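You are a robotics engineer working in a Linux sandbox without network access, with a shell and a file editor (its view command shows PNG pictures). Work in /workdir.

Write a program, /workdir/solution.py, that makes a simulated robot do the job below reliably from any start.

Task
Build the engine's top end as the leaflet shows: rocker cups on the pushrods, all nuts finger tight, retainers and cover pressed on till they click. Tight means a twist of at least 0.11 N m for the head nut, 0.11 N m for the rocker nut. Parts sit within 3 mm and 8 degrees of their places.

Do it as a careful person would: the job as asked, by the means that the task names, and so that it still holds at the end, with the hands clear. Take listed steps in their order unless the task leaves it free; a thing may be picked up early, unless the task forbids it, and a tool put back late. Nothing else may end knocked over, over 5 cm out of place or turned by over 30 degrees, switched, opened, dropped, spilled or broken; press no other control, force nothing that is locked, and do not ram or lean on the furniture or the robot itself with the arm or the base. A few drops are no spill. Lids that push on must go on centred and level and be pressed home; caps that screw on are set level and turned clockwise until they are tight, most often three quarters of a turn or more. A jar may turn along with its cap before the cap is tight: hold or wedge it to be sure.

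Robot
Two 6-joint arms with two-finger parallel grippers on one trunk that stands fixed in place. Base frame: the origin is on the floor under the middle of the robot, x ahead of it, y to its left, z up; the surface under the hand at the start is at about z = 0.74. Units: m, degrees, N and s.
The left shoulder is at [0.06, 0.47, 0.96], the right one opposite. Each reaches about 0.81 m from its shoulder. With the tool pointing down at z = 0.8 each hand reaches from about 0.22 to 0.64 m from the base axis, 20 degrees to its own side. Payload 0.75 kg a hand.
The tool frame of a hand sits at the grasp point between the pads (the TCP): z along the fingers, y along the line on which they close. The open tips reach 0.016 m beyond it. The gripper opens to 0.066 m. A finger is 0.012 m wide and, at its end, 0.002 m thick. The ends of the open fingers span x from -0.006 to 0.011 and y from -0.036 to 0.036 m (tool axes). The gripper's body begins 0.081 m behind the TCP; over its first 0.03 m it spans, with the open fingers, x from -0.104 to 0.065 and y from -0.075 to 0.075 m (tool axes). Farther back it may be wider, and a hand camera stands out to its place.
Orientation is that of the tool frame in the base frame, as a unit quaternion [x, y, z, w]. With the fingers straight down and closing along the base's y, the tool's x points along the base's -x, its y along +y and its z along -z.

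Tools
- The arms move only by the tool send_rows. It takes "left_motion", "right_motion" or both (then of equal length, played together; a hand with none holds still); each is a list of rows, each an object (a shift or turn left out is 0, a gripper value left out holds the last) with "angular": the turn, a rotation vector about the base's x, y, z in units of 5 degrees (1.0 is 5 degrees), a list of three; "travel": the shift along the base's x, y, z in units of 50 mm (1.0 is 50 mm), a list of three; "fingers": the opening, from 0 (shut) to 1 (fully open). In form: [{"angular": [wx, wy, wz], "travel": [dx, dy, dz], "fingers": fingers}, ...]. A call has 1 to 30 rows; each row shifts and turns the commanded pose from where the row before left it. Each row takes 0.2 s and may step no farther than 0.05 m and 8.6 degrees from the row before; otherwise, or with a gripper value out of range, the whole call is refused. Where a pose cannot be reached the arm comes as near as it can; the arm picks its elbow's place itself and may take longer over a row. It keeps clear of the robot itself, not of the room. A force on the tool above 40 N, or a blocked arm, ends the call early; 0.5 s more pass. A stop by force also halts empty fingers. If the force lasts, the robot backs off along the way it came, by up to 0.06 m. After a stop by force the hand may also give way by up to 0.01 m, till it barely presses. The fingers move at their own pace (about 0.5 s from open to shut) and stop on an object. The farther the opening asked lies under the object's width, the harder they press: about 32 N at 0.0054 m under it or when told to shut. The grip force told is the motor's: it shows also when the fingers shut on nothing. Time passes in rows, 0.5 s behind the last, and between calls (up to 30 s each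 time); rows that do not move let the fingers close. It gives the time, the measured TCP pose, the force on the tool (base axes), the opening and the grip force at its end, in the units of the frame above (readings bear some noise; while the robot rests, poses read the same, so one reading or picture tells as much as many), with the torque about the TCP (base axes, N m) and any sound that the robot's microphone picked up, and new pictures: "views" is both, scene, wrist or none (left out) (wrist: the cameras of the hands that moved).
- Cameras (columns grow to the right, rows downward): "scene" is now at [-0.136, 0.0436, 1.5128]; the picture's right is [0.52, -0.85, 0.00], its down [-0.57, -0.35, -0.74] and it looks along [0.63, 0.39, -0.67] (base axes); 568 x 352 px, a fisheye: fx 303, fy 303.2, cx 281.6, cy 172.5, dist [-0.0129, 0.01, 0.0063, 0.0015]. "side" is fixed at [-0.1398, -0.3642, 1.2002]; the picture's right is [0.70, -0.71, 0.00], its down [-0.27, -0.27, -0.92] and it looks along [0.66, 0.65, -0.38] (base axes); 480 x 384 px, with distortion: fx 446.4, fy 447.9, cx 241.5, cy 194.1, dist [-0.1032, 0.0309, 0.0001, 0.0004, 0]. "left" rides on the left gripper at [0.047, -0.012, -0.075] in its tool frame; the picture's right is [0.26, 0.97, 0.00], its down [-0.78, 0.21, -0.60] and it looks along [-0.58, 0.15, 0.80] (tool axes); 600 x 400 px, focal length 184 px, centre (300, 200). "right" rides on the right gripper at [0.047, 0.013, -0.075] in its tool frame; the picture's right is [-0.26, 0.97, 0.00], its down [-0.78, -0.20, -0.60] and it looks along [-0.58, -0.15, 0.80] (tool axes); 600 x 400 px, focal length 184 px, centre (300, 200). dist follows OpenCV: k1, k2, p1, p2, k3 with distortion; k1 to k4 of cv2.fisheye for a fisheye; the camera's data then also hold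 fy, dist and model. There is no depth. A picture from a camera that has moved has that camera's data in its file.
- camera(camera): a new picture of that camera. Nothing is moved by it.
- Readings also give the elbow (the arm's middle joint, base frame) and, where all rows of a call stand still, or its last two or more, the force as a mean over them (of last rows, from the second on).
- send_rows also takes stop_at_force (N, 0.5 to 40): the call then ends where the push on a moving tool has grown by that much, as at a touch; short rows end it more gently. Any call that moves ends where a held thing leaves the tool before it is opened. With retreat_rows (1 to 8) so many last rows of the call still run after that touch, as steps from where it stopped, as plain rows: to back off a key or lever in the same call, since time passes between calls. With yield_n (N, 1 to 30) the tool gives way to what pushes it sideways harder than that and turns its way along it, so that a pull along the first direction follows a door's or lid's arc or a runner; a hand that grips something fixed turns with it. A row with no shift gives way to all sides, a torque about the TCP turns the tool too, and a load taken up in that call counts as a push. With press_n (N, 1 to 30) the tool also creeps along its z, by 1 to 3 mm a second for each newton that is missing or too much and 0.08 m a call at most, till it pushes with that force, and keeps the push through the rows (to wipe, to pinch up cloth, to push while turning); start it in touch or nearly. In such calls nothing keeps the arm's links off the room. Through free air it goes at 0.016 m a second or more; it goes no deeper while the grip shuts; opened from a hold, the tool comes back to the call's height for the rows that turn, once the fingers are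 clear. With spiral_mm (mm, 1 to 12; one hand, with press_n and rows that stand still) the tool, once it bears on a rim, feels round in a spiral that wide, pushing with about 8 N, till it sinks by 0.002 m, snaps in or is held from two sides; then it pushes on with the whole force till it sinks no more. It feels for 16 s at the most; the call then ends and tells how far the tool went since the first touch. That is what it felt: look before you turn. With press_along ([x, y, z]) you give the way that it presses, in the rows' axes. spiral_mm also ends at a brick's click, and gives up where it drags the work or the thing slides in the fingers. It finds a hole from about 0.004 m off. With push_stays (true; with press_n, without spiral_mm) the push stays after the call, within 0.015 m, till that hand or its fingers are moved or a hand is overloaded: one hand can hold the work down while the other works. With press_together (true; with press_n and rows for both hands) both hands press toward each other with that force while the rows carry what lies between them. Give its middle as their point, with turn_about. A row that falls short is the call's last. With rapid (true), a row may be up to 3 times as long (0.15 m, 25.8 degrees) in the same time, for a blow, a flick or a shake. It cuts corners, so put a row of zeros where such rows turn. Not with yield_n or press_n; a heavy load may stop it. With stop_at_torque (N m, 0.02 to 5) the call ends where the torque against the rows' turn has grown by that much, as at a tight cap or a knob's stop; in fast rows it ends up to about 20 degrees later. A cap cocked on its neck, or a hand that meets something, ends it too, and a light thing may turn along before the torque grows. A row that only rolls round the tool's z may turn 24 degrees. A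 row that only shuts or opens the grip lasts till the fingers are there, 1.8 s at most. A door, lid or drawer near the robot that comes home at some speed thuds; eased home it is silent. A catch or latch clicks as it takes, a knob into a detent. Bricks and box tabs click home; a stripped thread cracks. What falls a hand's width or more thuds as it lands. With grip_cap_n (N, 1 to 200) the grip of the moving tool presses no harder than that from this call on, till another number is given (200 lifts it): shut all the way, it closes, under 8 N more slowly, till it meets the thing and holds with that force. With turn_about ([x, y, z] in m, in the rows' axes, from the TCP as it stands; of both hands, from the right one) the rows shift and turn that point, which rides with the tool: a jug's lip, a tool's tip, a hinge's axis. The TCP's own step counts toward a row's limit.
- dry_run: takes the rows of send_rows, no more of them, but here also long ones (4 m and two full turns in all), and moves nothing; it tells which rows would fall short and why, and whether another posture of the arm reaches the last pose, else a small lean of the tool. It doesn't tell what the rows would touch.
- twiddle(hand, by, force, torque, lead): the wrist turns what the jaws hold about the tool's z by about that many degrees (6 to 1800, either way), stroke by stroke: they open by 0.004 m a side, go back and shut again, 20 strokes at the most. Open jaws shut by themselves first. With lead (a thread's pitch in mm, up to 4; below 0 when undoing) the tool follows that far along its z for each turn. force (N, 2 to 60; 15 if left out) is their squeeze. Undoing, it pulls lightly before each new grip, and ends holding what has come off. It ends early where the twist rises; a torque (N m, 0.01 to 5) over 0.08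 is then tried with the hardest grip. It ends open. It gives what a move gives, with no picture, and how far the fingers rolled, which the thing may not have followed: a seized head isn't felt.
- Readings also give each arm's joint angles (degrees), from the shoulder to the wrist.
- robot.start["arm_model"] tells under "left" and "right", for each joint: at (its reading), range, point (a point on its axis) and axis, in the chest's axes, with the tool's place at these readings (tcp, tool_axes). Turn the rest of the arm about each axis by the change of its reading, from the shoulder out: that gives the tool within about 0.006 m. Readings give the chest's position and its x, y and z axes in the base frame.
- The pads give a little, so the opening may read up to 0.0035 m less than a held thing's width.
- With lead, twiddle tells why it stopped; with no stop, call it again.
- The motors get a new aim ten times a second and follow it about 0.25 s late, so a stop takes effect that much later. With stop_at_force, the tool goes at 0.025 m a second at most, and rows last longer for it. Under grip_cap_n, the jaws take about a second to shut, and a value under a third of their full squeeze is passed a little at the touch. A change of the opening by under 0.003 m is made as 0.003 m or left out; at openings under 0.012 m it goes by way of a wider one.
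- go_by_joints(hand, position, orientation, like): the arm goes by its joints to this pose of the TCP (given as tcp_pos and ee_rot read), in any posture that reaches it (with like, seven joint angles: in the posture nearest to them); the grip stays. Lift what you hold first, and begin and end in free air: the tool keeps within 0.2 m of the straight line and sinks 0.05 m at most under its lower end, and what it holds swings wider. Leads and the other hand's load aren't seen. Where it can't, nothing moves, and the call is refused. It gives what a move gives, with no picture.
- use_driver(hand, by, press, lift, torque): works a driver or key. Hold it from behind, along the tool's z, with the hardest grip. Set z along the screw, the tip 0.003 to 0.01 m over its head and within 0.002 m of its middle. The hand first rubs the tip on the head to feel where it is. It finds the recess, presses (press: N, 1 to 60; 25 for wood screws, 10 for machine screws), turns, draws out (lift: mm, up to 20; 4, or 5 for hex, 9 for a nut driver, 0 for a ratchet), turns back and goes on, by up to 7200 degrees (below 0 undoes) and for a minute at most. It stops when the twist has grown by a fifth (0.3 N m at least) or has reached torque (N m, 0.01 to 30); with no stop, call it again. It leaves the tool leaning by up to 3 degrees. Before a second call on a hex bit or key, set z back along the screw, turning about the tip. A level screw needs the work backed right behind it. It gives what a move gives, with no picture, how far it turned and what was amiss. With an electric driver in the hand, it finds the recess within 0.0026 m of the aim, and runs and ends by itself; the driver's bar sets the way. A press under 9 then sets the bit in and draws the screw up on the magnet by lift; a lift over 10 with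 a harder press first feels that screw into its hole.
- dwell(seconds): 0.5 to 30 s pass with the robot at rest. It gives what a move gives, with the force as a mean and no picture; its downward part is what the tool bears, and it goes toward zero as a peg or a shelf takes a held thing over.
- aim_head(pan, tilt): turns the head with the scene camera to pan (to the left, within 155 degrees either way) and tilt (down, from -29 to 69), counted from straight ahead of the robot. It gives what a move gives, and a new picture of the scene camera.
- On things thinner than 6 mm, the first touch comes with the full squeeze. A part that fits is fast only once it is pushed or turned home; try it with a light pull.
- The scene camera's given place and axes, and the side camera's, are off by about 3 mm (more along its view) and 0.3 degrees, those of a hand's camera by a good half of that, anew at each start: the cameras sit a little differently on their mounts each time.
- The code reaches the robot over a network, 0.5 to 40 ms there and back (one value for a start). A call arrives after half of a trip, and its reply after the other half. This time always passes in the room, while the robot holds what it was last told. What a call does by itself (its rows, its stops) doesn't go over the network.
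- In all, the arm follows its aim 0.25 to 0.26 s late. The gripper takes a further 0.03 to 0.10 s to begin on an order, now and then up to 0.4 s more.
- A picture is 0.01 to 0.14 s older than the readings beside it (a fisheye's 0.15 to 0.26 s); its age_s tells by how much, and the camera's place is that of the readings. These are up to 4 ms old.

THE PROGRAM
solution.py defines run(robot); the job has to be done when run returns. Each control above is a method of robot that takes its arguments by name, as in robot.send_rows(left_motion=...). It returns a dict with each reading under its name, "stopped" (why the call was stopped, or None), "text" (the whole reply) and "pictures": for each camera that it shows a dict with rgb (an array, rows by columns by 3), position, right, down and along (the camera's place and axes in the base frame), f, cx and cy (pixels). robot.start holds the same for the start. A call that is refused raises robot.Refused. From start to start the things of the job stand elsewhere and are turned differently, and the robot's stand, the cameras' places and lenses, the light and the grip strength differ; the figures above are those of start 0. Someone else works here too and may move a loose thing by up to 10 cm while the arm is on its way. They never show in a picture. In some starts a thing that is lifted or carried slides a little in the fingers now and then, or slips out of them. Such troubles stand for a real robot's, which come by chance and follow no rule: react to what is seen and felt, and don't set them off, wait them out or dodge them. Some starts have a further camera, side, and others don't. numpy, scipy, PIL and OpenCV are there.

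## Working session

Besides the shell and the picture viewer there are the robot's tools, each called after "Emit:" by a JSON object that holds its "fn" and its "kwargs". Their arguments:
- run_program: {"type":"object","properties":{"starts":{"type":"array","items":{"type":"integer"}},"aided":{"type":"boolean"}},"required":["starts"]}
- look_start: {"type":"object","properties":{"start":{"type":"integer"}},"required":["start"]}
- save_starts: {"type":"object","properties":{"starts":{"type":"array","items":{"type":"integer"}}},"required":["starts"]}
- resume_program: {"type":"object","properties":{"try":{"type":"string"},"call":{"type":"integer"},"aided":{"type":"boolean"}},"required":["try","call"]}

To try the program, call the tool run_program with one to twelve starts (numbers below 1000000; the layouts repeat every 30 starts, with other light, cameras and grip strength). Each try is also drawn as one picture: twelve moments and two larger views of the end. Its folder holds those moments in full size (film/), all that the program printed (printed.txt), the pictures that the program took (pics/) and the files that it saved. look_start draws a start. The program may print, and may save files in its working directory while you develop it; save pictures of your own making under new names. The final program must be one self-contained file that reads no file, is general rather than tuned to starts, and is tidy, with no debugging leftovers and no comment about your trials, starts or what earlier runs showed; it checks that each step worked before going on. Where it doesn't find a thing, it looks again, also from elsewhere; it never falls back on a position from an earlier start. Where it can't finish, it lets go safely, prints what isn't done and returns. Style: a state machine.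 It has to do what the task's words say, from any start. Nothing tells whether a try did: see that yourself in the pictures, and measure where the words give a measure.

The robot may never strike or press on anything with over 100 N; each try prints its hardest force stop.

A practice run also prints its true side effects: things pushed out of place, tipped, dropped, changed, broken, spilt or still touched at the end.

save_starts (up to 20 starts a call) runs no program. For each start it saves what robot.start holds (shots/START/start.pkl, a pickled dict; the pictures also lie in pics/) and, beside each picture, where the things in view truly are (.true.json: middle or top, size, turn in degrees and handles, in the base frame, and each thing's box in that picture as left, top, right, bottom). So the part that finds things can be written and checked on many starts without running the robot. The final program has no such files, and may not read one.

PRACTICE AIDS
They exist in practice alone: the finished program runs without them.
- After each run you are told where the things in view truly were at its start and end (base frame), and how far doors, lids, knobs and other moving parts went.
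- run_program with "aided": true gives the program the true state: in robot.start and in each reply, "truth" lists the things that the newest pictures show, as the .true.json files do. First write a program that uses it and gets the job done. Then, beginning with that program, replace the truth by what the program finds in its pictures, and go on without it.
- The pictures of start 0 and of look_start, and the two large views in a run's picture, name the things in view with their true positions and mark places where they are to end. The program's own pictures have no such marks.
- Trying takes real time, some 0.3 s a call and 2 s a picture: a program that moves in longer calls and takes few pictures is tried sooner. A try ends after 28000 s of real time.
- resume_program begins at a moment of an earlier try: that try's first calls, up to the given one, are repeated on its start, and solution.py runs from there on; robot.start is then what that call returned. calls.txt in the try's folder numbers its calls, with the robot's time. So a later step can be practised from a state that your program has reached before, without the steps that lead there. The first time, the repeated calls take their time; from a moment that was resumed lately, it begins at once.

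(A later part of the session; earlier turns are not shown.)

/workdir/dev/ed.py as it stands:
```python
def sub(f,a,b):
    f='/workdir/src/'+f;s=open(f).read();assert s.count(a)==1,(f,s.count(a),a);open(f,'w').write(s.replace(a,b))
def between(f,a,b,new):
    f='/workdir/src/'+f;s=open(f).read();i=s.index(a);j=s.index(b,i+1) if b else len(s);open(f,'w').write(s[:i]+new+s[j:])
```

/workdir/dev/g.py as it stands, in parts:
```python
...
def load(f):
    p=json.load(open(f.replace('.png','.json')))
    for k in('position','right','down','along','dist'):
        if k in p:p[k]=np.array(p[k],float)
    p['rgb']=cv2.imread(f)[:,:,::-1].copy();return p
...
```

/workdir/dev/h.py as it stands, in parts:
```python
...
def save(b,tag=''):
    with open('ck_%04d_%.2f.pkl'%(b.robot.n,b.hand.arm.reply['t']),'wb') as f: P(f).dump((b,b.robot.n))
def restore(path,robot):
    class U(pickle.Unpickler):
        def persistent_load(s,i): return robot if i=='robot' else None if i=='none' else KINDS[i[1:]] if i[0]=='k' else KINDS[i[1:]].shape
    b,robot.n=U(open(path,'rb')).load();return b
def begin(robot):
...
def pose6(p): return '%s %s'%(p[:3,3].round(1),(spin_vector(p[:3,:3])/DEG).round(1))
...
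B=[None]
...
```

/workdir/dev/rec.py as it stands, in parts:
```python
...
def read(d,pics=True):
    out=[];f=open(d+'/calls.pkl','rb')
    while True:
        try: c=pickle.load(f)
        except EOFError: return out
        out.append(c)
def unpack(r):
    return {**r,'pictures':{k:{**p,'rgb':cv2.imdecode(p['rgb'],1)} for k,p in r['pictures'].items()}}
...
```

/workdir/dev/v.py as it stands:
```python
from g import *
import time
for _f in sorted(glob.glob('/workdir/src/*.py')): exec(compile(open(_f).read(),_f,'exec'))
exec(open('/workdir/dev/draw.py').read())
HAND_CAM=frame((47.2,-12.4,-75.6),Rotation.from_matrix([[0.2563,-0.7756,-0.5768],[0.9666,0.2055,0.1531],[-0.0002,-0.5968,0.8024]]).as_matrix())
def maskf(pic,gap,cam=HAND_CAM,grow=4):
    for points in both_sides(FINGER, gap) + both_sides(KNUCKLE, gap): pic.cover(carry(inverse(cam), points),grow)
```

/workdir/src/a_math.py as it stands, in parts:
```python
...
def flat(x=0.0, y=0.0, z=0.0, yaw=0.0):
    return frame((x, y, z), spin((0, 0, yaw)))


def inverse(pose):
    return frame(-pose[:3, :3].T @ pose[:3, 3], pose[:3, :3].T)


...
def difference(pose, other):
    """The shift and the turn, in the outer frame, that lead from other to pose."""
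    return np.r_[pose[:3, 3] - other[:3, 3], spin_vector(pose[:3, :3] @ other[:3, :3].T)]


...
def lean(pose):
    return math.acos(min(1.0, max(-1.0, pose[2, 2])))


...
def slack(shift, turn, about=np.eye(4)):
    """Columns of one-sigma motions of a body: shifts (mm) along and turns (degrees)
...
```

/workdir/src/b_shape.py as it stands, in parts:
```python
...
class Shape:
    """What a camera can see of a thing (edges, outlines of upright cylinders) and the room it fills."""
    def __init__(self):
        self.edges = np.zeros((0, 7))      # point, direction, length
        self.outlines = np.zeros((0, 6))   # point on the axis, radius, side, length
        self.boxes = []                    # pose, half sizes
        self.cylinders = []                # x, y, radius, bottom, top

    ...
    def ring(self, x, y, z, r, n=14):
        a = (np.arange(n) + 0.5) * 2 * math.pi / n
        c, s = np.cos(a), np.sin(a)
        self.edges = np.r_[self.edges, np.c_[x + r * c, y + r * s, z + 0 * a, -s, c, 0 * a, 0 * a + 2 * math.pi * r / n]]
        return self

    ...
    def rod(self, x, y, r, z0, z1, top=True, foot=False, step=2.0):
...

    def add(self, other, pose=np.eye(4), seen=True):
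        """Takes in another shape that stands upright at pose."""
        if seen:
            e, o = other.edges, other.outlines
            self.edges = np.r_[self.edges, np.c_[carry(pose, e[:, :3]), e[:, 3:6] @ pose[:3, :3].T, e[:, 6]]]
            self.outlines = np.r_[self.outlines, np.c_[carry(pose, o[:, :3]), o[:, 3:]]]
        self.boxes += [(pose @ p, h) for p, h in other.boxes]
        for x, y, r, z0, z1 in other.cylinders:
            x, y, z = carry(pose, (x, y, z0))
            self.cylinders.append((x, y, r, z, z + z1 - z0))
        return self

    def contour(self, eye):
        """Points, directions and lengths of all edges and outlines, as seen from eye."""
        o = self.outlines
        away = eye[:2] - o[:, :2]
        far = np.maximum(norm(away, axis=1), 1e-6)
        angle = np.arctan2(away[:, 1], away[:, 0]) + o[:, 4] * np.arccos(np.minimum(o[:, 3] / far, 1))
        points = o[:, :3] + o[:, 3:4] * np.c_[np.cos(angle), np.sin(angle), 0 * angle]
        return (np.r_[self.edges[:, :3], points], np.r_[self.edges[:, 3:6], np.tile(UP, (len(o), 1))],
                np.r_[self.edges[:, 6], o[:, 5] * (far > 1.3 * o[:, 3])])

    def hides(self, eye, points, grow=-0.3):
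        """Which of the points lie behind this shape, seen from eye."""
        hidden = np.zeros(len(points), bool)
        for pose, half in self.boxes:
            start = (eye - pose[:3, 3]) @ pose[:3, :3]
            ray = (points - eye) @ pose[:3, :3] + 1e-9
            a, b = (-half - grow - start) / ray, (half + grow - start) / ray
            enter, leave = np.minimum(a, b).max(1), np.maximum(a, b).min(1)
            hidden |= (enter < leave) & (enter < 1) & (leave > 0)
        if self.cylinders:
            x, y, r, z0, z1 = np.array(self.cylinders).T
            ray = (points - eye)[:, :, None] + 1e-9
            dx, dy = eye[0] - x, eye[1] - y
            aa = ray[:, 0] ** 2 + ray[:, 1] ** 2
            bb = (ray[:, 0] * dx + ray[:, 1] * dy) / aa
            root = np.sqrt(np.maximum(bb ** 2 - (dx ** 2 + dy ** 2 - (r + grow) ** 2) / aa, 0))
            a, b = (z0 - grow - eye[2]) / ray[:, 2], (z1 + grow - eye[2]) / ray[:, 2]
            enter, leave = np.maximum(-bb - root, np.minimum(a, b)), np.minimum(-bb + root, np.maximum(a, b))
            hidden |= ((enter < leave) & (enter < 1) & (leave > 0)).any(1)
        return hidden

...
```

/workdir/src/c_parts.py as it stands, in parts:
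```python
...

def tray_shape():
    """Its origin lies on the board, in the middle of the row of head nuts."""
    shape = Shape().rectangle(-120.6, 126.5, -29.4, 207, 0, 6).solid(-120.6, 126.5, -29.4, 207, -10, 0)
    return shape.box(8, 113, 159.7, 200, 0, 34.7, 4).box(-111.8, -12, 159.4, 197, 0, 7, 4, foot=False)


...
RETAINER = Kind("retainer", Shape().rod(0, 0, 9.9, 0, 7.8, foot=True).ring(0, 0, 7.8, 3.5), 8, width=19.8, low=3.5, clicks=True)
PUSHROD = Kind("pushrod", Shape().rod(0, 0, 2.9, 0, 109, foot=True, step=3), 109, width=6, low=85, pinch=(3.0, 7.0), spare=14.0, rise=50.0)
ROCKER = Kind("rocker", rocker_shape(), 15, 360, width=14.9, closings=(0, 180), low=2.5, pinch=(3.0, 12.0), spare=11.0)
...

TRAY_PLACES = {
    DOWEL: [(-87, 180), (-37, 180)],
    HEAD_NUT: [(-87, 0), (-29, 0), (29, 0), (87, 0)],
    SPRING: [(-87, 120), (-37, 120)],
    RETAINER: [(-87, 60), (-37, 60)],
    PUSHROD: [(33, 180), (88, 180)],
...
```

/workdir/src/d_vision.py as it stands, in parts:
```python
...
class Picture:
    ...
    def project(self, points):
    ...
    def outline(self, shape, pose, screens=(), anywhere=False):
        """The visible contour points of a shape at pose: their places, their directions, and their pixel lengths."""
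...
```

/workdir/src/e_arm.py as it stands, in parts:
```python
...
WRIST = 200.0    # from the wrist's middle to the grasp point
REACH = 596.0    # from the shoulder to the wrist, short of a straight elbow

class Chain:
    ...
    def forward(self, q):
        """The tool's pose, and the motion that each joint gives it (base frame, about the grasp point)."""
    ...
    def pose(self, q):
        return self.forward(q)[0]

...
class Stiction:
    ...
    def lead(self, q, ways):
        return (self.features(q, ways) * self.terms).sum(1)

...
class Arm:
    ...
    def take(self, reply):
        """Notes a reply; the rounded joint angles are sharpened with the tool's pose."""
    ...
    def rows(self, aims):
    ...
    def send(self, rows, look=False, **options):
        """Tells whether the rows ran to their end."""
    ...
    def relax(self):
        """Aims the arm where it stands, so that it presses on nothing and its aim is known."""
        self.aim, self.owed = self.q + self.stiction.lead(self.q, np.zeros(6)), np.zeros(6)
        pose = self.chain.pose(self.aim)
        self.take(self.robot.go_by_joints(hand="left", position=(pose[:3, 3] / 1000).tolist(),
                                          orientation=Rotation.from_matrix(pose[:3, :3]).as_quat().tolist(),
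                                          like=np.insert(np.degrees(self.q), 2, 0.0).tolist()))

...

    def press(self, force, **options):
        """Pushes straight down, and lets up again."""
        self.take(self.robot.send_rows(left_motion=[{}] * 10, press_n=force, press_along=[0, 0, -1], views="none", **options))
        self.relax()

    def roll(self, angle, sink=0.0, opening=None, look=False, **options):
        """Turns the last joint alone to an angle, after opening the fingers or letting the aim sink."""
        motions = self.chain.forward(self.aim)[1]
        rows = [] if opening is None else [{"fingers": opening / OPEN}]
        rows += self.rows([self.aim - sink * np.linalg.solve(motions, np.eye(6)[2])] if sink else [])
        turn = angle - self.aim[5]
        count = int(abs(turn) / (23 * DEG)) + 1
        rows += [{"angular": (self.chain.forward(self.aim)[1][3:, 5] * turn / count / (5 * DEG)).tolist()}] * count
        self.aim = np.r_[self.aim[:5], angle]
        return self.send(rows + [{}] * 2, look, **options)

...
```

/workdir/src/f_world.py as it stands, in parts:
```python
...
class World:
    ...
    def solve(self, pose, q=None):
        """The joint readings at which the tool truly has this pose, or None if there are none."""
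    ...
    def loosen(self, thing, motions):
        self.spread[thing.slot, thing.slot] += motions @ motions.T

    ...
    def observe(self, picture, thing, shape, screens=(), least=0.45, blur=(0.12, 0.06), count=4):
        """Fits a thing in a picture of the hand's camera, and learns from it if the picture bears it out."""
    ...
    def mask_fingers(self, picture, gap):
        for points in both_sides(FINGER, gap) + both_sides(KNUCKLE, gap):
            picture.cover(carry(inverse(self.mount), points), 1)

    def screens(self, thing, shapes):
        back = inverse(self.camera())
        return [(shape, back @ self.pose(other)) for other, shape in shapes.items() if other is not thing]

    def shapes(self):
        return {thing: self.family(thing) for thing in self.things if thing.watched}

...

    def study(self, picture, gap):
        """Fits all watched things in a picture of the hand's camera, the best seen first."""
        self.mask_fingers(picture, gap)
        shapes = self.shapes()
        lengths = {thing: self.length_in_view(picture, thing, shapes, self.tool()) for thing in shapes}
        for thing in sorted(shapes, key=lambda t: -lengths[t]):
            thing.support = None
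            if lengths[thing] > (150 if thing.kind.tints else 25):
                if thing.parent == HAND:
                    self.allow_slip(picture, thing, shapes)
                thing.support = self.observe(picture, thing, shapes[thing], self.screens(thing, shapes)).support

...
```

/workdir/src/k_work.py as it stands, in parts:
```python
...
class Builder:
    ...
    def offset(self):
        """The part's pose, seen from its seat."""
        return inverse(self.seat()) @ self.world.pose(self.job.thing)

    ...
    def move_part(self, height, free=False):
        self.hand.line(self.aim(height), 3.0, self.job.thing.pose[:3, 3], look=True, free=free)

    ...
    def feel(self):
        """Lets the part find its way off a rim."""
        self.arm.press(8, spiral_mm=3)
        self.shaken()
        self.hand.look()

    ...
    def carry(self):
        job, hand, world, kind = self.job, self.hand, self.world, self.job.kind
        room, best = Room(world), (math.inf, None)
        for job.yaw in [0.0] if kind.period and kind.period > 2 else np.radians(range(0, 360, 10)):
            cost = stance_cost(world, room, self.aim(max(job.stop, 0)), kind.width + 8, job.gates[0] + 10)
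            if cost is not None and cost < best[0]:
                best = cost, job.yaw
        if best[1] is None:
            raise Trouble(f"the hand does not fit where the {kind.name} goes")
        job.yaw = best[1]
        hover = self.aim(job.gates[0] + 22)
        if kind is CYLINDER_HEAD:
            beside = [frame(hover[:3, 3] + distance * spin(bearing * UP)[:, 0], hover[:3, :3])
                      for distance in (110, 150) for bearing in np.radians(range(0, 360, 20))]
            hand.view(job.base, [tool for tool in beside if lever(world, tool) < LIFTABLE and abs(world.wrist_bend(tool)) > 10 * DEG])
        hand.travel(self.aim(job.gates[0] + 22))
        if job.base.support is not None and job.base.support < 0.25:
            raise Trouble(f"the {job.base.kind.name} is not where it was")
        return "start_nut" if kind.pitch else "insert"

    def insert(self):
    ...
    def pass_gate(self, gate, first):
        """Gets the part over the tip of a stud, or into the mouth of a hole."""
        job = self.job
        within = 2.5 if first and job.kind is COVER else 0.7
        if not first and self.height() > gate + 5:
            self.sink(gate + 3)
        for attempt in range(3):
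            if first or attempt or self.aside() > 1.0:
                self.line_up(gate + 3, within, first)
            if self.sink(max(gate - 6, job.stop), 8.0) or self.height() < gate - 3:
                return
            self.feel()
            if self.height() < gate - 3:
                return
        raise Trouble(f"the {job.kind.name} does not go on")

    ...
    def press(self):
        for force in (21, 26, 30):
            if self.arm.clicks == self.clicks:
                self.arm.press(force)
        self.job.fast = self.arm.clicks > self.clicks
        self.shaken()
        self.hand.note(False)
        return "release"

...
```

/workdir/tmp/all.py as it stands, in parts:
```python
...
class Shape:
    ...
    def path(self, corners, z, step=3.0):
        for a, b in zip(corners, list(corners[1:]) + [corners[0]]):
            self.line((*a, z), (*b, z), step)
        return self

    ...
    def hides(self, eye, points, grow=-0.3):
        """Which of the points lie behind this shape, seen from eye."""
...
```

```bash
cd /workdir/dev; cat >> t13.py <<'E'
    import matplotlib
E
sed -i '$d' t13.py; cat >> t13.py <<'E'
    np.save('/workdir/tmp/A.npy',A)
E
python3 t13.py 028_start1 >/dev/null; rm -f log.txt; cat plot.py; python3 - <<'E'
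import numpy as np
np.set_printoptions(suppress=True,linewidth=200,precision=2)
A=np.load('/workdir/tmp/A.npy')
i=np.argsort(-abs(A[:,7]))[:14]
print(A[i])
E
```

```text
import numpy as np,cv2
def plot(series,w=900,h=260,title=''):
    im=np.full((h,w,3),255,np.uint8)
    xs=np.concatenate([np.asarray(s[0],float) for s in series]);ys=np.concatenate([np.asarray(s[1],float) for s in series])
    x0,x1,y0,y1=xs.min(),xs.max()+1e-9,ys.min(),ys.max()+1e-9
    X=lambda x:int(50+(x-x0)/(x1-x0)*(w-60));Y=lambda y:int(h-20-(y-y0)/(y1-y0)*(h-40))
    for y in np.linspace(y0,y1,5):cv2.line(im,(50,Y(y)),(w,Y(y)),(220,220,220));cv2.putText(im,'%.2f'%y,(0,Y(y)+4),0,.4,(0,0,0))
    for x in np.linspace(x0,x1,6):cv2.putText(im,'%.1f'%x,(X(x)-20,h-4),0,.4,(0,0,0))
    if y0<0<y1:cv2.line(im,(50,Y(0)),(w,Y(0)),(120,120,120))
    cols=[(255,0,0),(0,0,255),(0,150,0),(150,0,150),(0,150,150),(0,0,0)]
    for k,s in enumerate(series):
        pts=[(X(a),Y(b)) for a,b in zip(s[0],s[1])]
        if len(s)<3:
            for a,b in zip(pts,pts[1:]):cv2.line(im,a,b,cols[k%6],1,cv2.LINE_AA)
        for a in pts:cv2.circle(im,a,2,cols[k%6],-1)
    cv2.putText(im,title,(60,14),0,.5,(0,0,0));return im
[[  0.31   1.92   1.5    1.     0.14   0.3   -1.09 -10.75  -9.51  -1.06  -2.15  -0.09  -0.     1.21   1.01   0.04   0.13   0.  ]
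 [  0.25   1.91   1.04   1.27   0.47  -0.37  -0.8  -10.08  -8.27  -0.85  -1.81  -0.06  -0.     1.21   1.01   0.04   0.13   0.  ]
 [  0.09   2.04   1.05   0.62   0.44   0.17  -0.65 -10.05  -8.39  -0.9   -1.99  -0.06  -0.     1.24   1.03   0.04   0.13   0.  ]
 [  0.27   1.79   1.4    0.82   0.51   0.17  -1.02 -10.01  -8.78  -1.04  -1.98  -0.15  -0.     1.21   1.01   0.04   0.13   0.  ]
 [  0.21   2.03   0.98   1.27   0.68  -0.45  -0.56  -9.85  -8.45  -0.88  -1.97  -0.08  -0.     1.21   1.01   0.04   0.13   0.  ]
 [  0.01  -0.23   0.66   0.02  -0.74   0.08  -0.38  -6.8   -3.59  -0.11   0.44   0.    -0.     1.58   0.93  -0.    -0.    -0.  ]
 [  0.27   1.42   0.27   0.66   0.18  -0.15  -0.23  -6.24  -4.18  -0.48  -0.69  -0.05  -0.     1.24   1.     0.04   0.12   0.  ]
 [  0.19   1.16   0.36   0.66   0.42  -0.33  -0.61  -6.17  -4.13  -0.51  -0.75  -0.01  -0.     1.23   1.     0.03   0.13   0.  ]
 [  0.18   1.33   0.28   0.35   0.33   0.33   0.11  -6.13  -4.07  -0.33  -0.76  -0.02  -0.     1.24   1.     0.03   0.13   0.  ]
 [  0.32   1.45  -0.11   0.44   0.31   0.32  -1.19  -5.86  -3.23  -0.67  -0.23  -0.08  -0.     1.24   1.     0.03   0.13   0.  ]
 [  0.01  -0.24   0.5    0.24  -0.61   0.06  -0.14  -5.56  -3.37   0.03   0.17   0.03  -0.     1.48   0.9   -0.    -0.    -0.  ]
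 [  0.17   0.6    0.64   0.32   0.85  -0.22  -0.4   -5.32  -5.88  -0.34  -2.06   0.    -0.     1.31   0.92   0.02   0.1    0.  ]
 [ -0.12   0.29  -0.22   1.66   0.74  -1.53  -0.3   -5.01  -4.38  -0.42  -1.24   0.02  -0.     1.2    1.01   0.04   0.13   0.  ]
 [ -0.14   0.55   0.78   0.62   0.81  -0.71  -0.15  -4.98  -5.78  -0.27  -2.15  -0.01  -0.     1.31   0.92   0.02   0.1    0.  ]]
```

```bash
cd /workdir; cat dev/x13.py; cat solution.py; ls runs/028_start1/ck_03[2-4]* runs/028_start1/ck_04[01]*; grep -n -E " (838|839|837|979|954)\.[0-9]" runs/028_start1/calls.txt | cut -c1-150; head -3 runs/028_start1/calls.txt | cut -c1-200
```

```text
from h import *
def run(robot):
    b=begin(robot);B[0]=b;hand,arm,w,job=b.hand,b.arm,b.world,b.job;th=job.thing
    def yaw():
        p=w.pose(job.base)@job.seat
        t=[t for t in arm.reply['truth'] if t['name']=='head nut' and np.hypot(t['centre'][0]*1000-p[0,3],t['centre'][1]*1000-p[1,3])<20]
        return (t[0]['yaw'],t[0]['centre'][2]) if t else None
    def tw(by,tq):
        r=arm.take(b.robot.twiddle(hand='left',by=by,lead=1.25,torque=tq));print('tw',by,tq,r.get('fingers rolled'),r['stopped'],yaw(),'gap',arm.gap,'q6 %.0f'%(arm.q[5]/DEG));arm.relax()
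    def centre(h):
        w.put(th,job.base,job.seat@flat(z=h),slack((0.15,0.15,1.5),(0.3,0.3,20)));b.shaken()
        hand.fingers(24);hand.look()
        g=choose_grip(w,th,[0],None,20)
        hand.home_in(lambda:g.tool(w.pose(th)),0.8,1.5,3,free=False)
    def roll(deg,**k):
        q=arm.aim.copy();q[5]+=deg*DEG
        rows=arm.rows([q])+[{},{},{}]
        r=arm.take(b.robot.send_rows(left_motion=rows,views='none',**k))
        print('aim %.1f q6 %.1f'%(arm.aim[5]/DEG,arm.q[5]/DEG),'tz',r['left_ft_torque'],'gap %.1f %.0fN'%(arm.gap,r['left_grasp_force']),yaw(),r['stopped'] or '')
    print(yaw())
    tw(900,.15);centre(3.6);tw(900,.15);centre(.8);tw(330,.15);centre(0)
    hand.fingers(0,grip_cap_n=200)
    for i in range(2): roll(-6)
    for i in range(24): roll(-2.5)
    for i in range(8): roll(4)
    hand.fingers(24);arm.relax();hand.note(False);centre(0)
    tw(400,.15)
import sys
sys.path.insert(0,'/workdir/dev')
from h import run
runs/028_start1/ck_0320_790.90.pkl
runs/028_start1/ck_0328_807.20.pkl
runs/028_start1/ck_0329_813.10.pkl
runs/028_start1/ck_0330_815.60.pkl
runs/028_start1/ck_0335_826.20.pkl
runs/028_start1/ck_0336_832.50.pkl
runs/028_start1/ck_0339_838.50.pkl
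runs/028_start1/ck_0347_852.10.pkl
runs/028_start1/ck_0401_945.90.pkl
runs/028_start1/ck_0402_947.10.pkl
runs/028_start1/ck_0406_953.60.pkl
runs/028_start1/ck_0415_973.60.pkl
runs/028_start1/ck_0416_978.90.pkl
339:339 838.5 s send_rows
1 3.9 s send_rows
2 4.6 s go_by_joints
3 7.8 s send_rows
```

```bash
cd /workdir; cat > dev/x14.py <<'E'
from h import *
GIVE=np.radians([0.25,0.2,0.22,0.8,0.4,0])
def run(robot):
    b=begin(robot);B[0]=b;hand,arm,w,job=b.hand,b.arm,b.world,b.job
    q0=arm.q.copy();p0=arm.chain.pose(q0);m=arm.chain.forward(q0)[1];tau=-m[2]/1000
    print('tau/N',tau,'aim-q',(arm.aim-q0)/DEG)
    base=q0+arm.stiction.lead(q0,np.clip(tau*20,-1,1))
    for f in (4,8,12,16,20,24,28):
        arm.send(arm.rows([base+GIVE*tau*f])+[{},{}])
        r=arm.reply;t=m[:3].T@np.array(r['left_ft_force'])/1000+m[3:].T@np.array(r['left_ft_torque'])
        print(f,'dq',(arm.q-q0)/DEG,'lead',(arm.aim-arm.q)/DEG,'tau',t,'dp',difference(arm.chain.pose(arm.q),p0)*[1,1,1,57,57,57],r['left_ft_force'],r['left_ft_torque'],r.get('heard'))
        if r.get('heard') or r['stopped']: break
    arm.relax()
E
sed -i 's/from h import/from x14 import/' solution.py
```

```text
(no output)
```

Emit:
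{"fn": "resume_program", "kwargs": {"try": "028_start1", "call": 339}}

```text
start 1: the program ran to its end; ended at 845 s after 4 calls; force stops 0; side effects: wj retainer is still touched; wj spring does not stay where it was left; picture: runs/029_start1/film.png
truly, at the start (base frame, m): copper head gasket middle [0.357, 0.589, 0.755], turned -86.0 degrees; cylinder head middle [0.526, 0.541, 0.784], turned -101.0 degrees; valve spring middle [0.522, 0.093, 0.761], turned -116.0 degrees; engine pushrod middle [0.523, -0.041, 0.805], turned -116.0 degrees; rocker arm middle [0.448, 0.007, 0.757], turned -116.0 degrees; valve spring middle [0.5, 0.049, 0.761], turned -116.0 degrees; engine pushrod middle [0.499, -0.09, 0.805], turned -116.0 degrees; rocker arm middle [0.429, -0.034, 0.757], turned -116.0 degrees; head nut middle [0.414, 0.146, 0.761], turned -116.0 degrees; head nut middle [0.389, 0.094, 0.761], turned -116.0 degrees; head nut middle [0.363, 0.042, 0.761], turned -116.0 degrees; head nut middle [0.338, -0.01, 0.761], turned -116.0 degrees; spring retainer middle [0.468, 0.12, 0.754], turned -116.0 degrees; rocker nut middle [0.436, -0.084, 0.757], turned -116.0 degrees; spring retainer middle [0.446, 0.075, 0.754], turned -116.0 degrees; rocker nut middle [0.382, -0.057, 0.757], turned -116.0 degrees
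truly, at the end (base frame, m): cylinder head middle [0.451, 0.339, 0.868], turned -90.0 degrees; valve spring middle [0.431, 0.36, 0.871], turned -86.0 degrees; engine pushrod middle [0.523, -0.04, 0.805], turned -116.0 degrees; rocker arm middle [0.448, 0.007, 0.757], turned -116.0 degrees; valve spring middle [0.434, 0.317, 0.878], turned -61.0 degrees; engine pushrod middle [0.499, -0.09, 0.805], turned -116.0 degrees; rocker arm middle [0.428, -0.033, 0.757], turned -116.0 degrees; head nut middle [0.412, 0.394, 0.865], turned -91.0 degrees; head nut middle [0.498, 0.286, 0.865], turned -92.0 degrees; head nut middle [0.412, 0.286, 0.865], turned -111.0 degrees; head nut middle [0.498, 0.394, 0.865], turned -89.0 degrees; spring retainer middle [0.431, 0.361, 0.886], turned -132.0 degrees; rocker nut middle [0.435, -0.083, 0.757], turned -116.0 degrees; spring retainer middle [0.445, 0.075, 0.754], turned -116.0 degrees; rocker nut middle [0.381, -0.057, 0.757], turned -116.0 degrees; valve cover middle [0.515, 0.755, 0.785], turned -121.0 degrees
resumed /workdir/runs/028_start1/ck_0339_838.50.pkl
tau/N [ 0.    0.39  0.27 -0.    0.01  0.  ] aim-q [ 0.04  0.1  -0.69 -0.07  0.21  0.05]
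4 dq [-0.08 -0.09 -0.01  0.08 -0.01 -0.14] lead [ 0.13  0.25  0.16 -0.16  0.16  0.19] tau [-0.07 -3.24 -2.   -0.01  0.09  0.01] dp [ 0.29  0.2   0.7  -0.1  -0.1  -0.02] [-0.8, 0.4, 8.4] [-0.01, -0.02, 0.01] None
8 dq [-0.08 -0.08  0.01  0.08 -0.02 -0.14] lead [ 0.13  0.55  0.38 -0.16  0.17  0.19] tau [ 0.08 -5.03 -3.8   0.04 -0.35 -0.02] dp [ 0.2   0.29  0.51 -0.09 -0.07 -0.02] [0.8, -0.4, 12.6] [-0.03, -0.07, -0.02] None
12 dq [-0.05 -0.05  0.19 -0.01 -0.38 -0.12] lead [ 0.1   0.83  0.43 -0.08  0.54  0.17] tau [-0.42 -7.3  -6.34 -0.17 -0.88  0.01] dp [ 0.31  0.3  -0.52 -0.05 -0.23 -0.07] [4.4, -0.2, 18.4] [0.06, 0.11, 0.01] snap
```

```bash
cd /workdir/dev; cat t11.py; cat > /tmp/e.py <<'E'
from ed import *
sub('b_shape.py','''        self.boxes = []  ''','''        self.balls = np.zeros((0, 4))      # middle, radius
        self.boxes = []  ''')
sub('b_shape.py','''    def add(self, other, pose''','''    def ball(self, z, r):
        self.balls = np.r_[self.balls, [(0, 0, z, r)]]
        return self

    def add(self, other, pose''')
sub('b_shape.py','''        self.boxes += [(pose @ p''','''            self.balls = np.r_[self.balls, np.c_[carry(pose, other.balls[:, :3]), other.balls[:, 3]]]
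        self.boxes += [(pose @ p''')
between('b_shape.py','''        return (np.r_[self.edges[:, :3], points]''','''    def hides''','''        rows = [self.edges, np.c_[points, np.tile(UP, (len(o), 1)), o[:, 5] * (far > 1.3 * o[:, 3])]]
        for *middle, r in self.balls:
            axes = np.linalg.svd([eye - middle])[2]
            rim = Shape().ring(0, 0, 0, r, 16).edges
            rows.append(np.c_[middle + rim[:, :2] @ axes[1:], rim[:, 3:5] @ axes[1:], 2 * rim[:, 6]])
        rows = np.concatenate(rows)
        return rows[:, :3], rows[:, 3:6], rows[:, 6]

''')
sub('c_parts.py','''Shape().rod(0, 0, 2.9, 0, 109, foot=True, step=3), 109,''','''rod_shape((3, 107)), 110,''')
sub('c_parts.py','''def tray_shape''','''def rod_shape(*sections):
    shape = Shape().ball(3, 2.9).ball(107, 2.9)
    for z0, z1 in sections:
        shape.rod(0, 0, 2.9, z0, z1, top=False, step=3)
    return shape


def tray_shape''')
sub('c_parts.py','''
TRAY_PLACES''','''ROD_ENDS = rod_shape((3, 21), (98, 107))

TRAY_PLACES''')
sub('f_world.py','''    def study(self''','''    def sight_rod(self, picture, thing):
        """A pushrod swings easily between the pads, and only its ends show by how much."""
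        self.loosen(thing, np.c_[slack((0, 0, 2), 0), slack((0.4, 0.2, 0), (0.5, 5, 0), inverse(thing.pose) @ flat(3, 0, 7))])
        return self.observe(picture, thing, ROD_ENDS, self.screens(thing, self.shapes()), count=10)

    def study(self''')
sub('e_arm.py','''REACH = 596''','''GIVE = np.radians([0.14, 0.14, 0.13, 0.6, 0.4, 0.0])    # how far each joint bends per N m
REACH = 596''')
between('e_arm.py','''    def press(self''','''    def roll(self''','''    def spiral(self):
        """Feels round for a hole under a light push, and lets up again."""
        self.take(self.robot.send_rows(left_motion=[{}] * 10, press_n=8, press_along=[0, 0, -1], spiral_mm=3, views="none"))
        self.relax()

    def press(self, force):
        """Pushes straight down till it clicks or the push has grown to force. Each joint's aim leads by as much
        as the push bends it, so the tool neither leans nor drags sideways."""
        start, clicks = self.q, self.clicks
        pose, motions = self.chain.forward(start)
        torques = -motions[2] / 1000
        for push in range(4, 2 * force, 4):
            q = start + np.linalg.solve(motions, np.eye(6)[2]) * (self.chain.pose(self.q)[2, 3] - pose[2, 3])
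            aim = q + self.stiction.lead(q, np.clip(20 * torques, -1, 1)) + GIVE * torques * push
            if not self.send(self.rows([aim]) + [{}] * 2) or self.clicks > clicks or self.reply["left_ft_force"][2] > force:
                break
        self.relax()

''')
sub('k_work.py','self.arm.press(8, spiral_mm=3)','self.arm.spiral()')
sub('k_work.py','''        for force in (21, 26, 30):
            if self.arm.clicks == self.clicks:
                self.arm.press(force)
''','''        if self.arm.clicks == self.clicks:
            self.arm.press(32)
''')
E
python3 /tmp/e.py || PYTHONPATH=. python3 /tmp/e.py; cat > t14.py <<'E'
from h import *
d='/workdir/runs/028_start1';c=read(d);base=88
class R: n=0
for ck,n in (('ck_0415_973.60.pkl',415),('ck_0416_978.90.pkl',416)):
    b=restore(d+'/'+ck,R);w=b.world;th=b.job.thing
    r=unpack(c[n-base][2]);pic=Picture(r['pictures']['left']);w.mask_fingers(pic,b.arm.gap)
    print(pose6(th.pose),lean(th.pose)/DEG)
    f=w.sight_rod(pic,th);print(f.support,f.length,pose6(th.pose),lean(th.pose)/DEG,pose6(b.offset()),[ (t['centre']) for t in r['truth'] if 'pushrod' in t['name']],carry(w.pose(th),(0,0,55)))
    uv=pic.project(carry(inverse(w.mount)@th.pose,pic.outline(th.kind.shape,inverse(w.mount)@th.pose)[0]))
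    im=cv2.resize(pic.rgb[:260,260:400,::-1],None,fx=4,fy=4,interpolation=cv2.INTER_CUBIC)
    for u in uv: cv2.circle(im,tuple((((u-(260,0)+.5)*4-.5)*8).astype(int)),8,(0,255,255),-1,cv2.LINE_AA,3)
    ims=globals().setdefault('I',[]);ims.append(im)
cv2.imwrite('/workdir/tmp/m.png',np.hstack(ims))
E
python3 t14.py
```

```text
"""support of a held part over slides"""
from h import *
import sys
def models():
    a=DOWEL.shape
    b=Shape().rod(0,0,4.9,0.6,19.2,top=False).ring(0,0,20,4.25,16).ring(0,0,0.6,4.8,16);b.cylinders.append((0,0,4.25,19,20))
    c=Shape().rod(0,0,4.9,0.6,19.2,top=True).ring(0,0,20,4.25,16).ring(0,0,0.6,4.8,16);c.cylinders.append((0,0,4.25,19,20))
    return a,b,c
for run,ck,ns in(('025_start7',12,range(13,23)),('025_start1',12,range(13,24)),('025_start1',32,range(33,41)),('025_start3',12,range(13,22))):
    d='/workdir/runs/'+run;c=read(d);f=sorted(glob.glob(d+'/ck_%04d*'%(ck-1)))[0]
    class R: Refused=Exception
    b=restore(f,R());w=b.world;th=b.job.thing
    World.allow_slip=lambda *a:None
    M=models();th.shape=M[1]
    for n in range(ck,ns[-1]+1):
        nm,k,r=c[n];r=unpack(r)
        if 'left_tcp_pos' not in r: continue
        b.arm.reply=None;_take=type(b.arm).take;b.robot.start=r;b.arm.take(r)
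        look='left' in r['pictures']
        if th.parent==HAND: th.watched=False
        b.hand.note(look)
        if k.get('left_motion',[{}])[0].get('fingers')==0: w.pinch(th);print(run,'pinch',th.pose[:3,3].round(1))
        if th.parent==HAND and look:
            pic=b.hand.picture;th.watched=True;sc=w.screens(th,w.shapes())
            for m in M:
                fs=[pic.refine(m,inverse(w.mount)@th.pose@flat(z=-dz),slack(.15,.2),np.zeros(6),sc,(2.,1.5)) for dz in range(-4,7)]
                print(n if m is M[0] else '  ',' '.join('%2d'%(100*f.support) for f in fs),'len %.0f'%fs[4].length,end=' | ')
            print()
[55.8 -0.8 87.4] [  85.3 -124.7  -25.7] 147.14585194410708
0.6533995092781497 103.77782492224748 [56.9 -1.1 86.7] [  85.  -124.1  -26.5] 146.32918395037444 [393.7  35.5  11.6] [ -2.4   0.7 -26.5] [[0.522, -0.038, 0.85], [0.499, -0.089, 0.805]] [515.65 -40.14 852.96]
[55.9 -0.8 87.8] [  85.4 -124.7  -25.6] 147.203985633652
0.9129823621023676 98.02925934403419 [51.3  0.  90.4] [  86.8 -127.1  -23. ] 150.33274036537702 [-0.8  4.2 95.9] [ 3.  0. 20.] [[0.483, 0.361, 0.935], [0.499, -0.089, 0.805]] [482.57 355.49 937.35]Traceback (most recent call last):
  File "/tmp/e.py", line 1, in <module>
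    from ed import *
ModuleNotFoundError: No module named 'ed'
```

View /workdir/tmp/m.png

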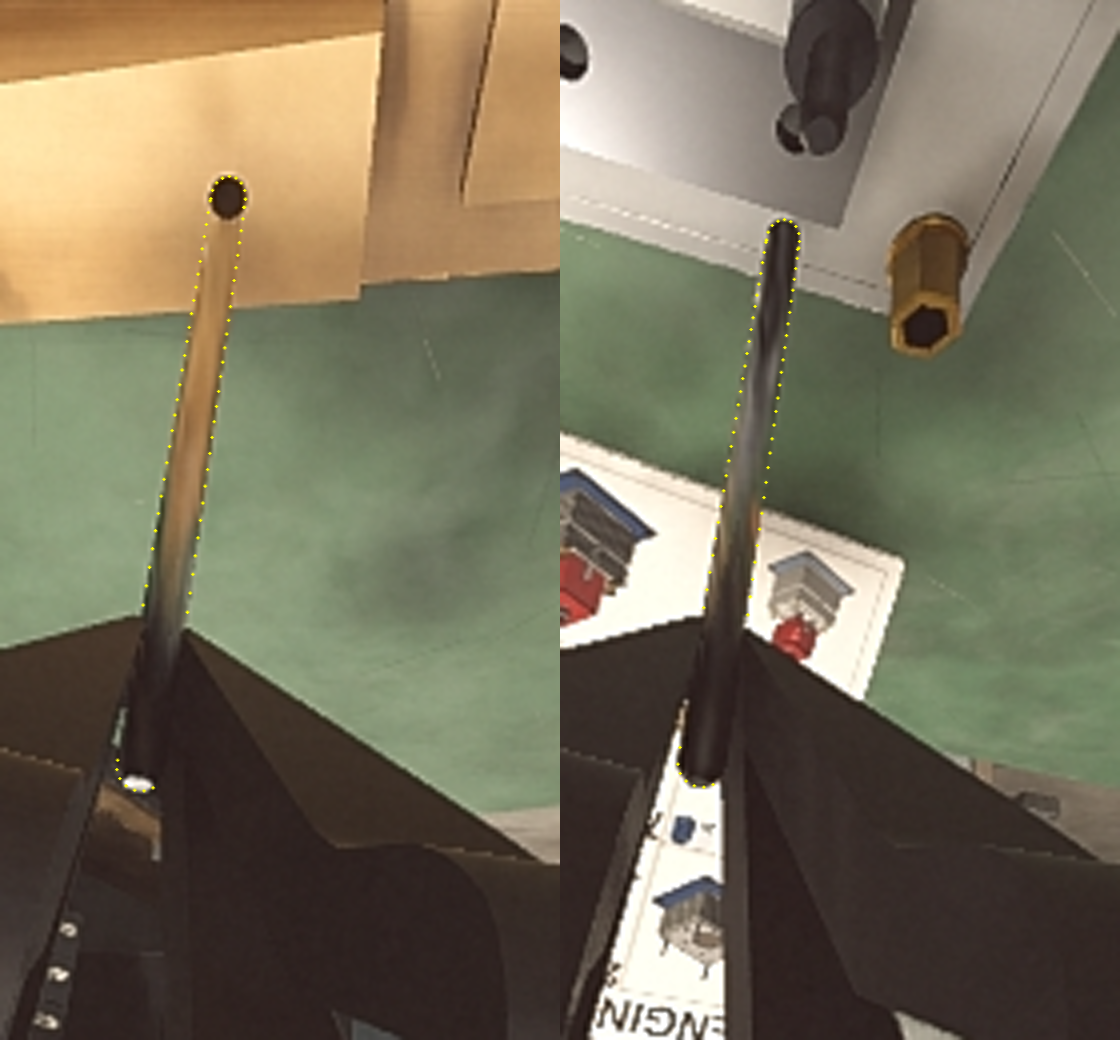

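```bash
cd /workdir/dev; cat > /tmp/e.py <<'E'
from ed import *
sub('k_work.py','''        for attempt in range(3):
            if first or attempt''','''        for attempt in range(3):
            if first and job.kind is PUSHROD:
                if attempt:
                    self.move_part(gate + 22)
                self.world.sight_rod(self.hand.picture, job.thing)
            if first or attempt''')
sub('k_work.py','''            if cost is not None and cost < best[0]:
                best = cost, job.yaw''','''            if cost is not None and kind is PUSHROD:
                back = inverse(world.pose(job.base))
                eye = (back @ self.aim(job.gates[0] + 15) @ world.mount)[:3, 3]
                cost += 3 * job.base.shape.hides(eye, carry(job.seat, [(0, 0, job.gates[0] + 15)]), 2.0)[0]
            if cost is not None and cost < best[0]:
                best = cost, job.yaw''')
E
PYTHONPATH=. python3 /tmp/e.py; cd ..; sed -i 's/from x14 import/from h import/' solution.py; cat > dev/build.py <<'E'
import glob,re,sys
parts=[open(f).read().strip('\n') for f in sorted(glob.glob('/workdir/src/*.py'))]
open(sys.argv[1] if len(sys.argv)>1 else '/workdir/solution.py','w').write('\n\n\n'.join(parts)+'\n')
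E
cat > dev/stub.sh <<'E'
printf "import sys\nsys.path.insert(0,'/workdir/dev')\nfrom ${1:-h} import run\n" > /workdir/solution.py
E
```

```text
(no output)
```

Emit:
{"fn": "resume_program", "kwargs": {"try": "028_start1", "call": 339, "aided": true}}

```text
start 1: the program ran to its end; ended at 1058 s after 84 calls; force stops 0; side effects: none; picture: runs/030_start1/film.png
truly, at the start (base frame, m): copper head gasket middle [0.357, 0.589, 0.755], turned -86.0 degrees; cylinder head middle [0.526, 0.541, 0.784], turned -101.0 degrees; valve spring middle [0.522, 0.093, 0.761], turned -116.0 degrees; engine pushrod middle [0.523, -0.041, 0.805], turned -116.0 degrees; rocker arm middle [0.448, 0.007, 0.757], turned -116.0 degrees; valve spring middle [0.5, 0.049, 0.761], turned -116.0 degrees; engine pushrod middle [0.499, -0.09, 0.805], turned -116.0 degrees; rocker arm middle [0.429, -0.034, 0.757], turned -116.0 degrees; head nut middle [0.414, 0.146, 0.761], turned -116.0 degrees; head nut middle [0.389, 0.094, 0.761], turned -116.0 degrees; head nut middle [0.363, 0.042, 0.761], turned -116.0 degrees; head nut middle [0.338, -0.01, 0.761], turned -116.0 degrees; spring retainer middle [0.468, 0.12, 0.754], turned -116.0 degrees; rocker nut middle [0.436, -0.084, 0.757], turned -116.0 degrees; spring retainer middle [0.446, 0.075, 0.754], turned -116.0 degrees; rocker nut middle [0.382, -0.057, 0.757], turned -116.0 degrees
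truly, at the end (base frame, m): locating dowel middle [0.445, 0.394, 0.824], turned -79.0 degrees; cylinder head middle [0.451, 0.339, 0.868], turned -90.0 degrees; valve spring middle [0.431, 0.36, 0.871], turned -86.0 degrees; engine pushrod middle [0.486, 0.394, 0.859], turned 180.0 degrees; rocker arm middle [0.448, 0.007, 0.757], turned -116.0 degrees; valve spring middle [0.43, 0.319, 0.871], turned -62.0 degrees; engine pushrod middle [0.499, -0.09, 0.805], turned -116.0 degrees; rocker arm middle [0.428, -0.033, 0.757], turned -116.0 degrees; head nut middle [0.412, 0.394, 0.865], turned -91.0 degrees; head nut middle [0.498, 0.286, 0.865], turned -92.0 degrees; head nut middle [0.412, 0.286, 0.865], turned -111.0 degrees; head nut middle [0.498, 0.394, 0.865], turned -108.0 degrees; rocker nut middle [0.435, -0.083, 0.757], turned -116.0 degrees; spring retainer middle [0.431, 0.319, 0.886], turned -93.0 degrees; rocker nut middle [0.381, -0.057, 0.757], turned -116.0 degrees; valve cover middle [0.515, 0.755, 0.785], turned -121.0 degrees
resumed /workdir/runs/028_start1/ck_0339_838.50.pkl
insert: a pose is out of reach
check: the pushrod is not home
Not done: pushrod, pushrod, rocker, rocker, rocker nut, rocker nut, cover
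```

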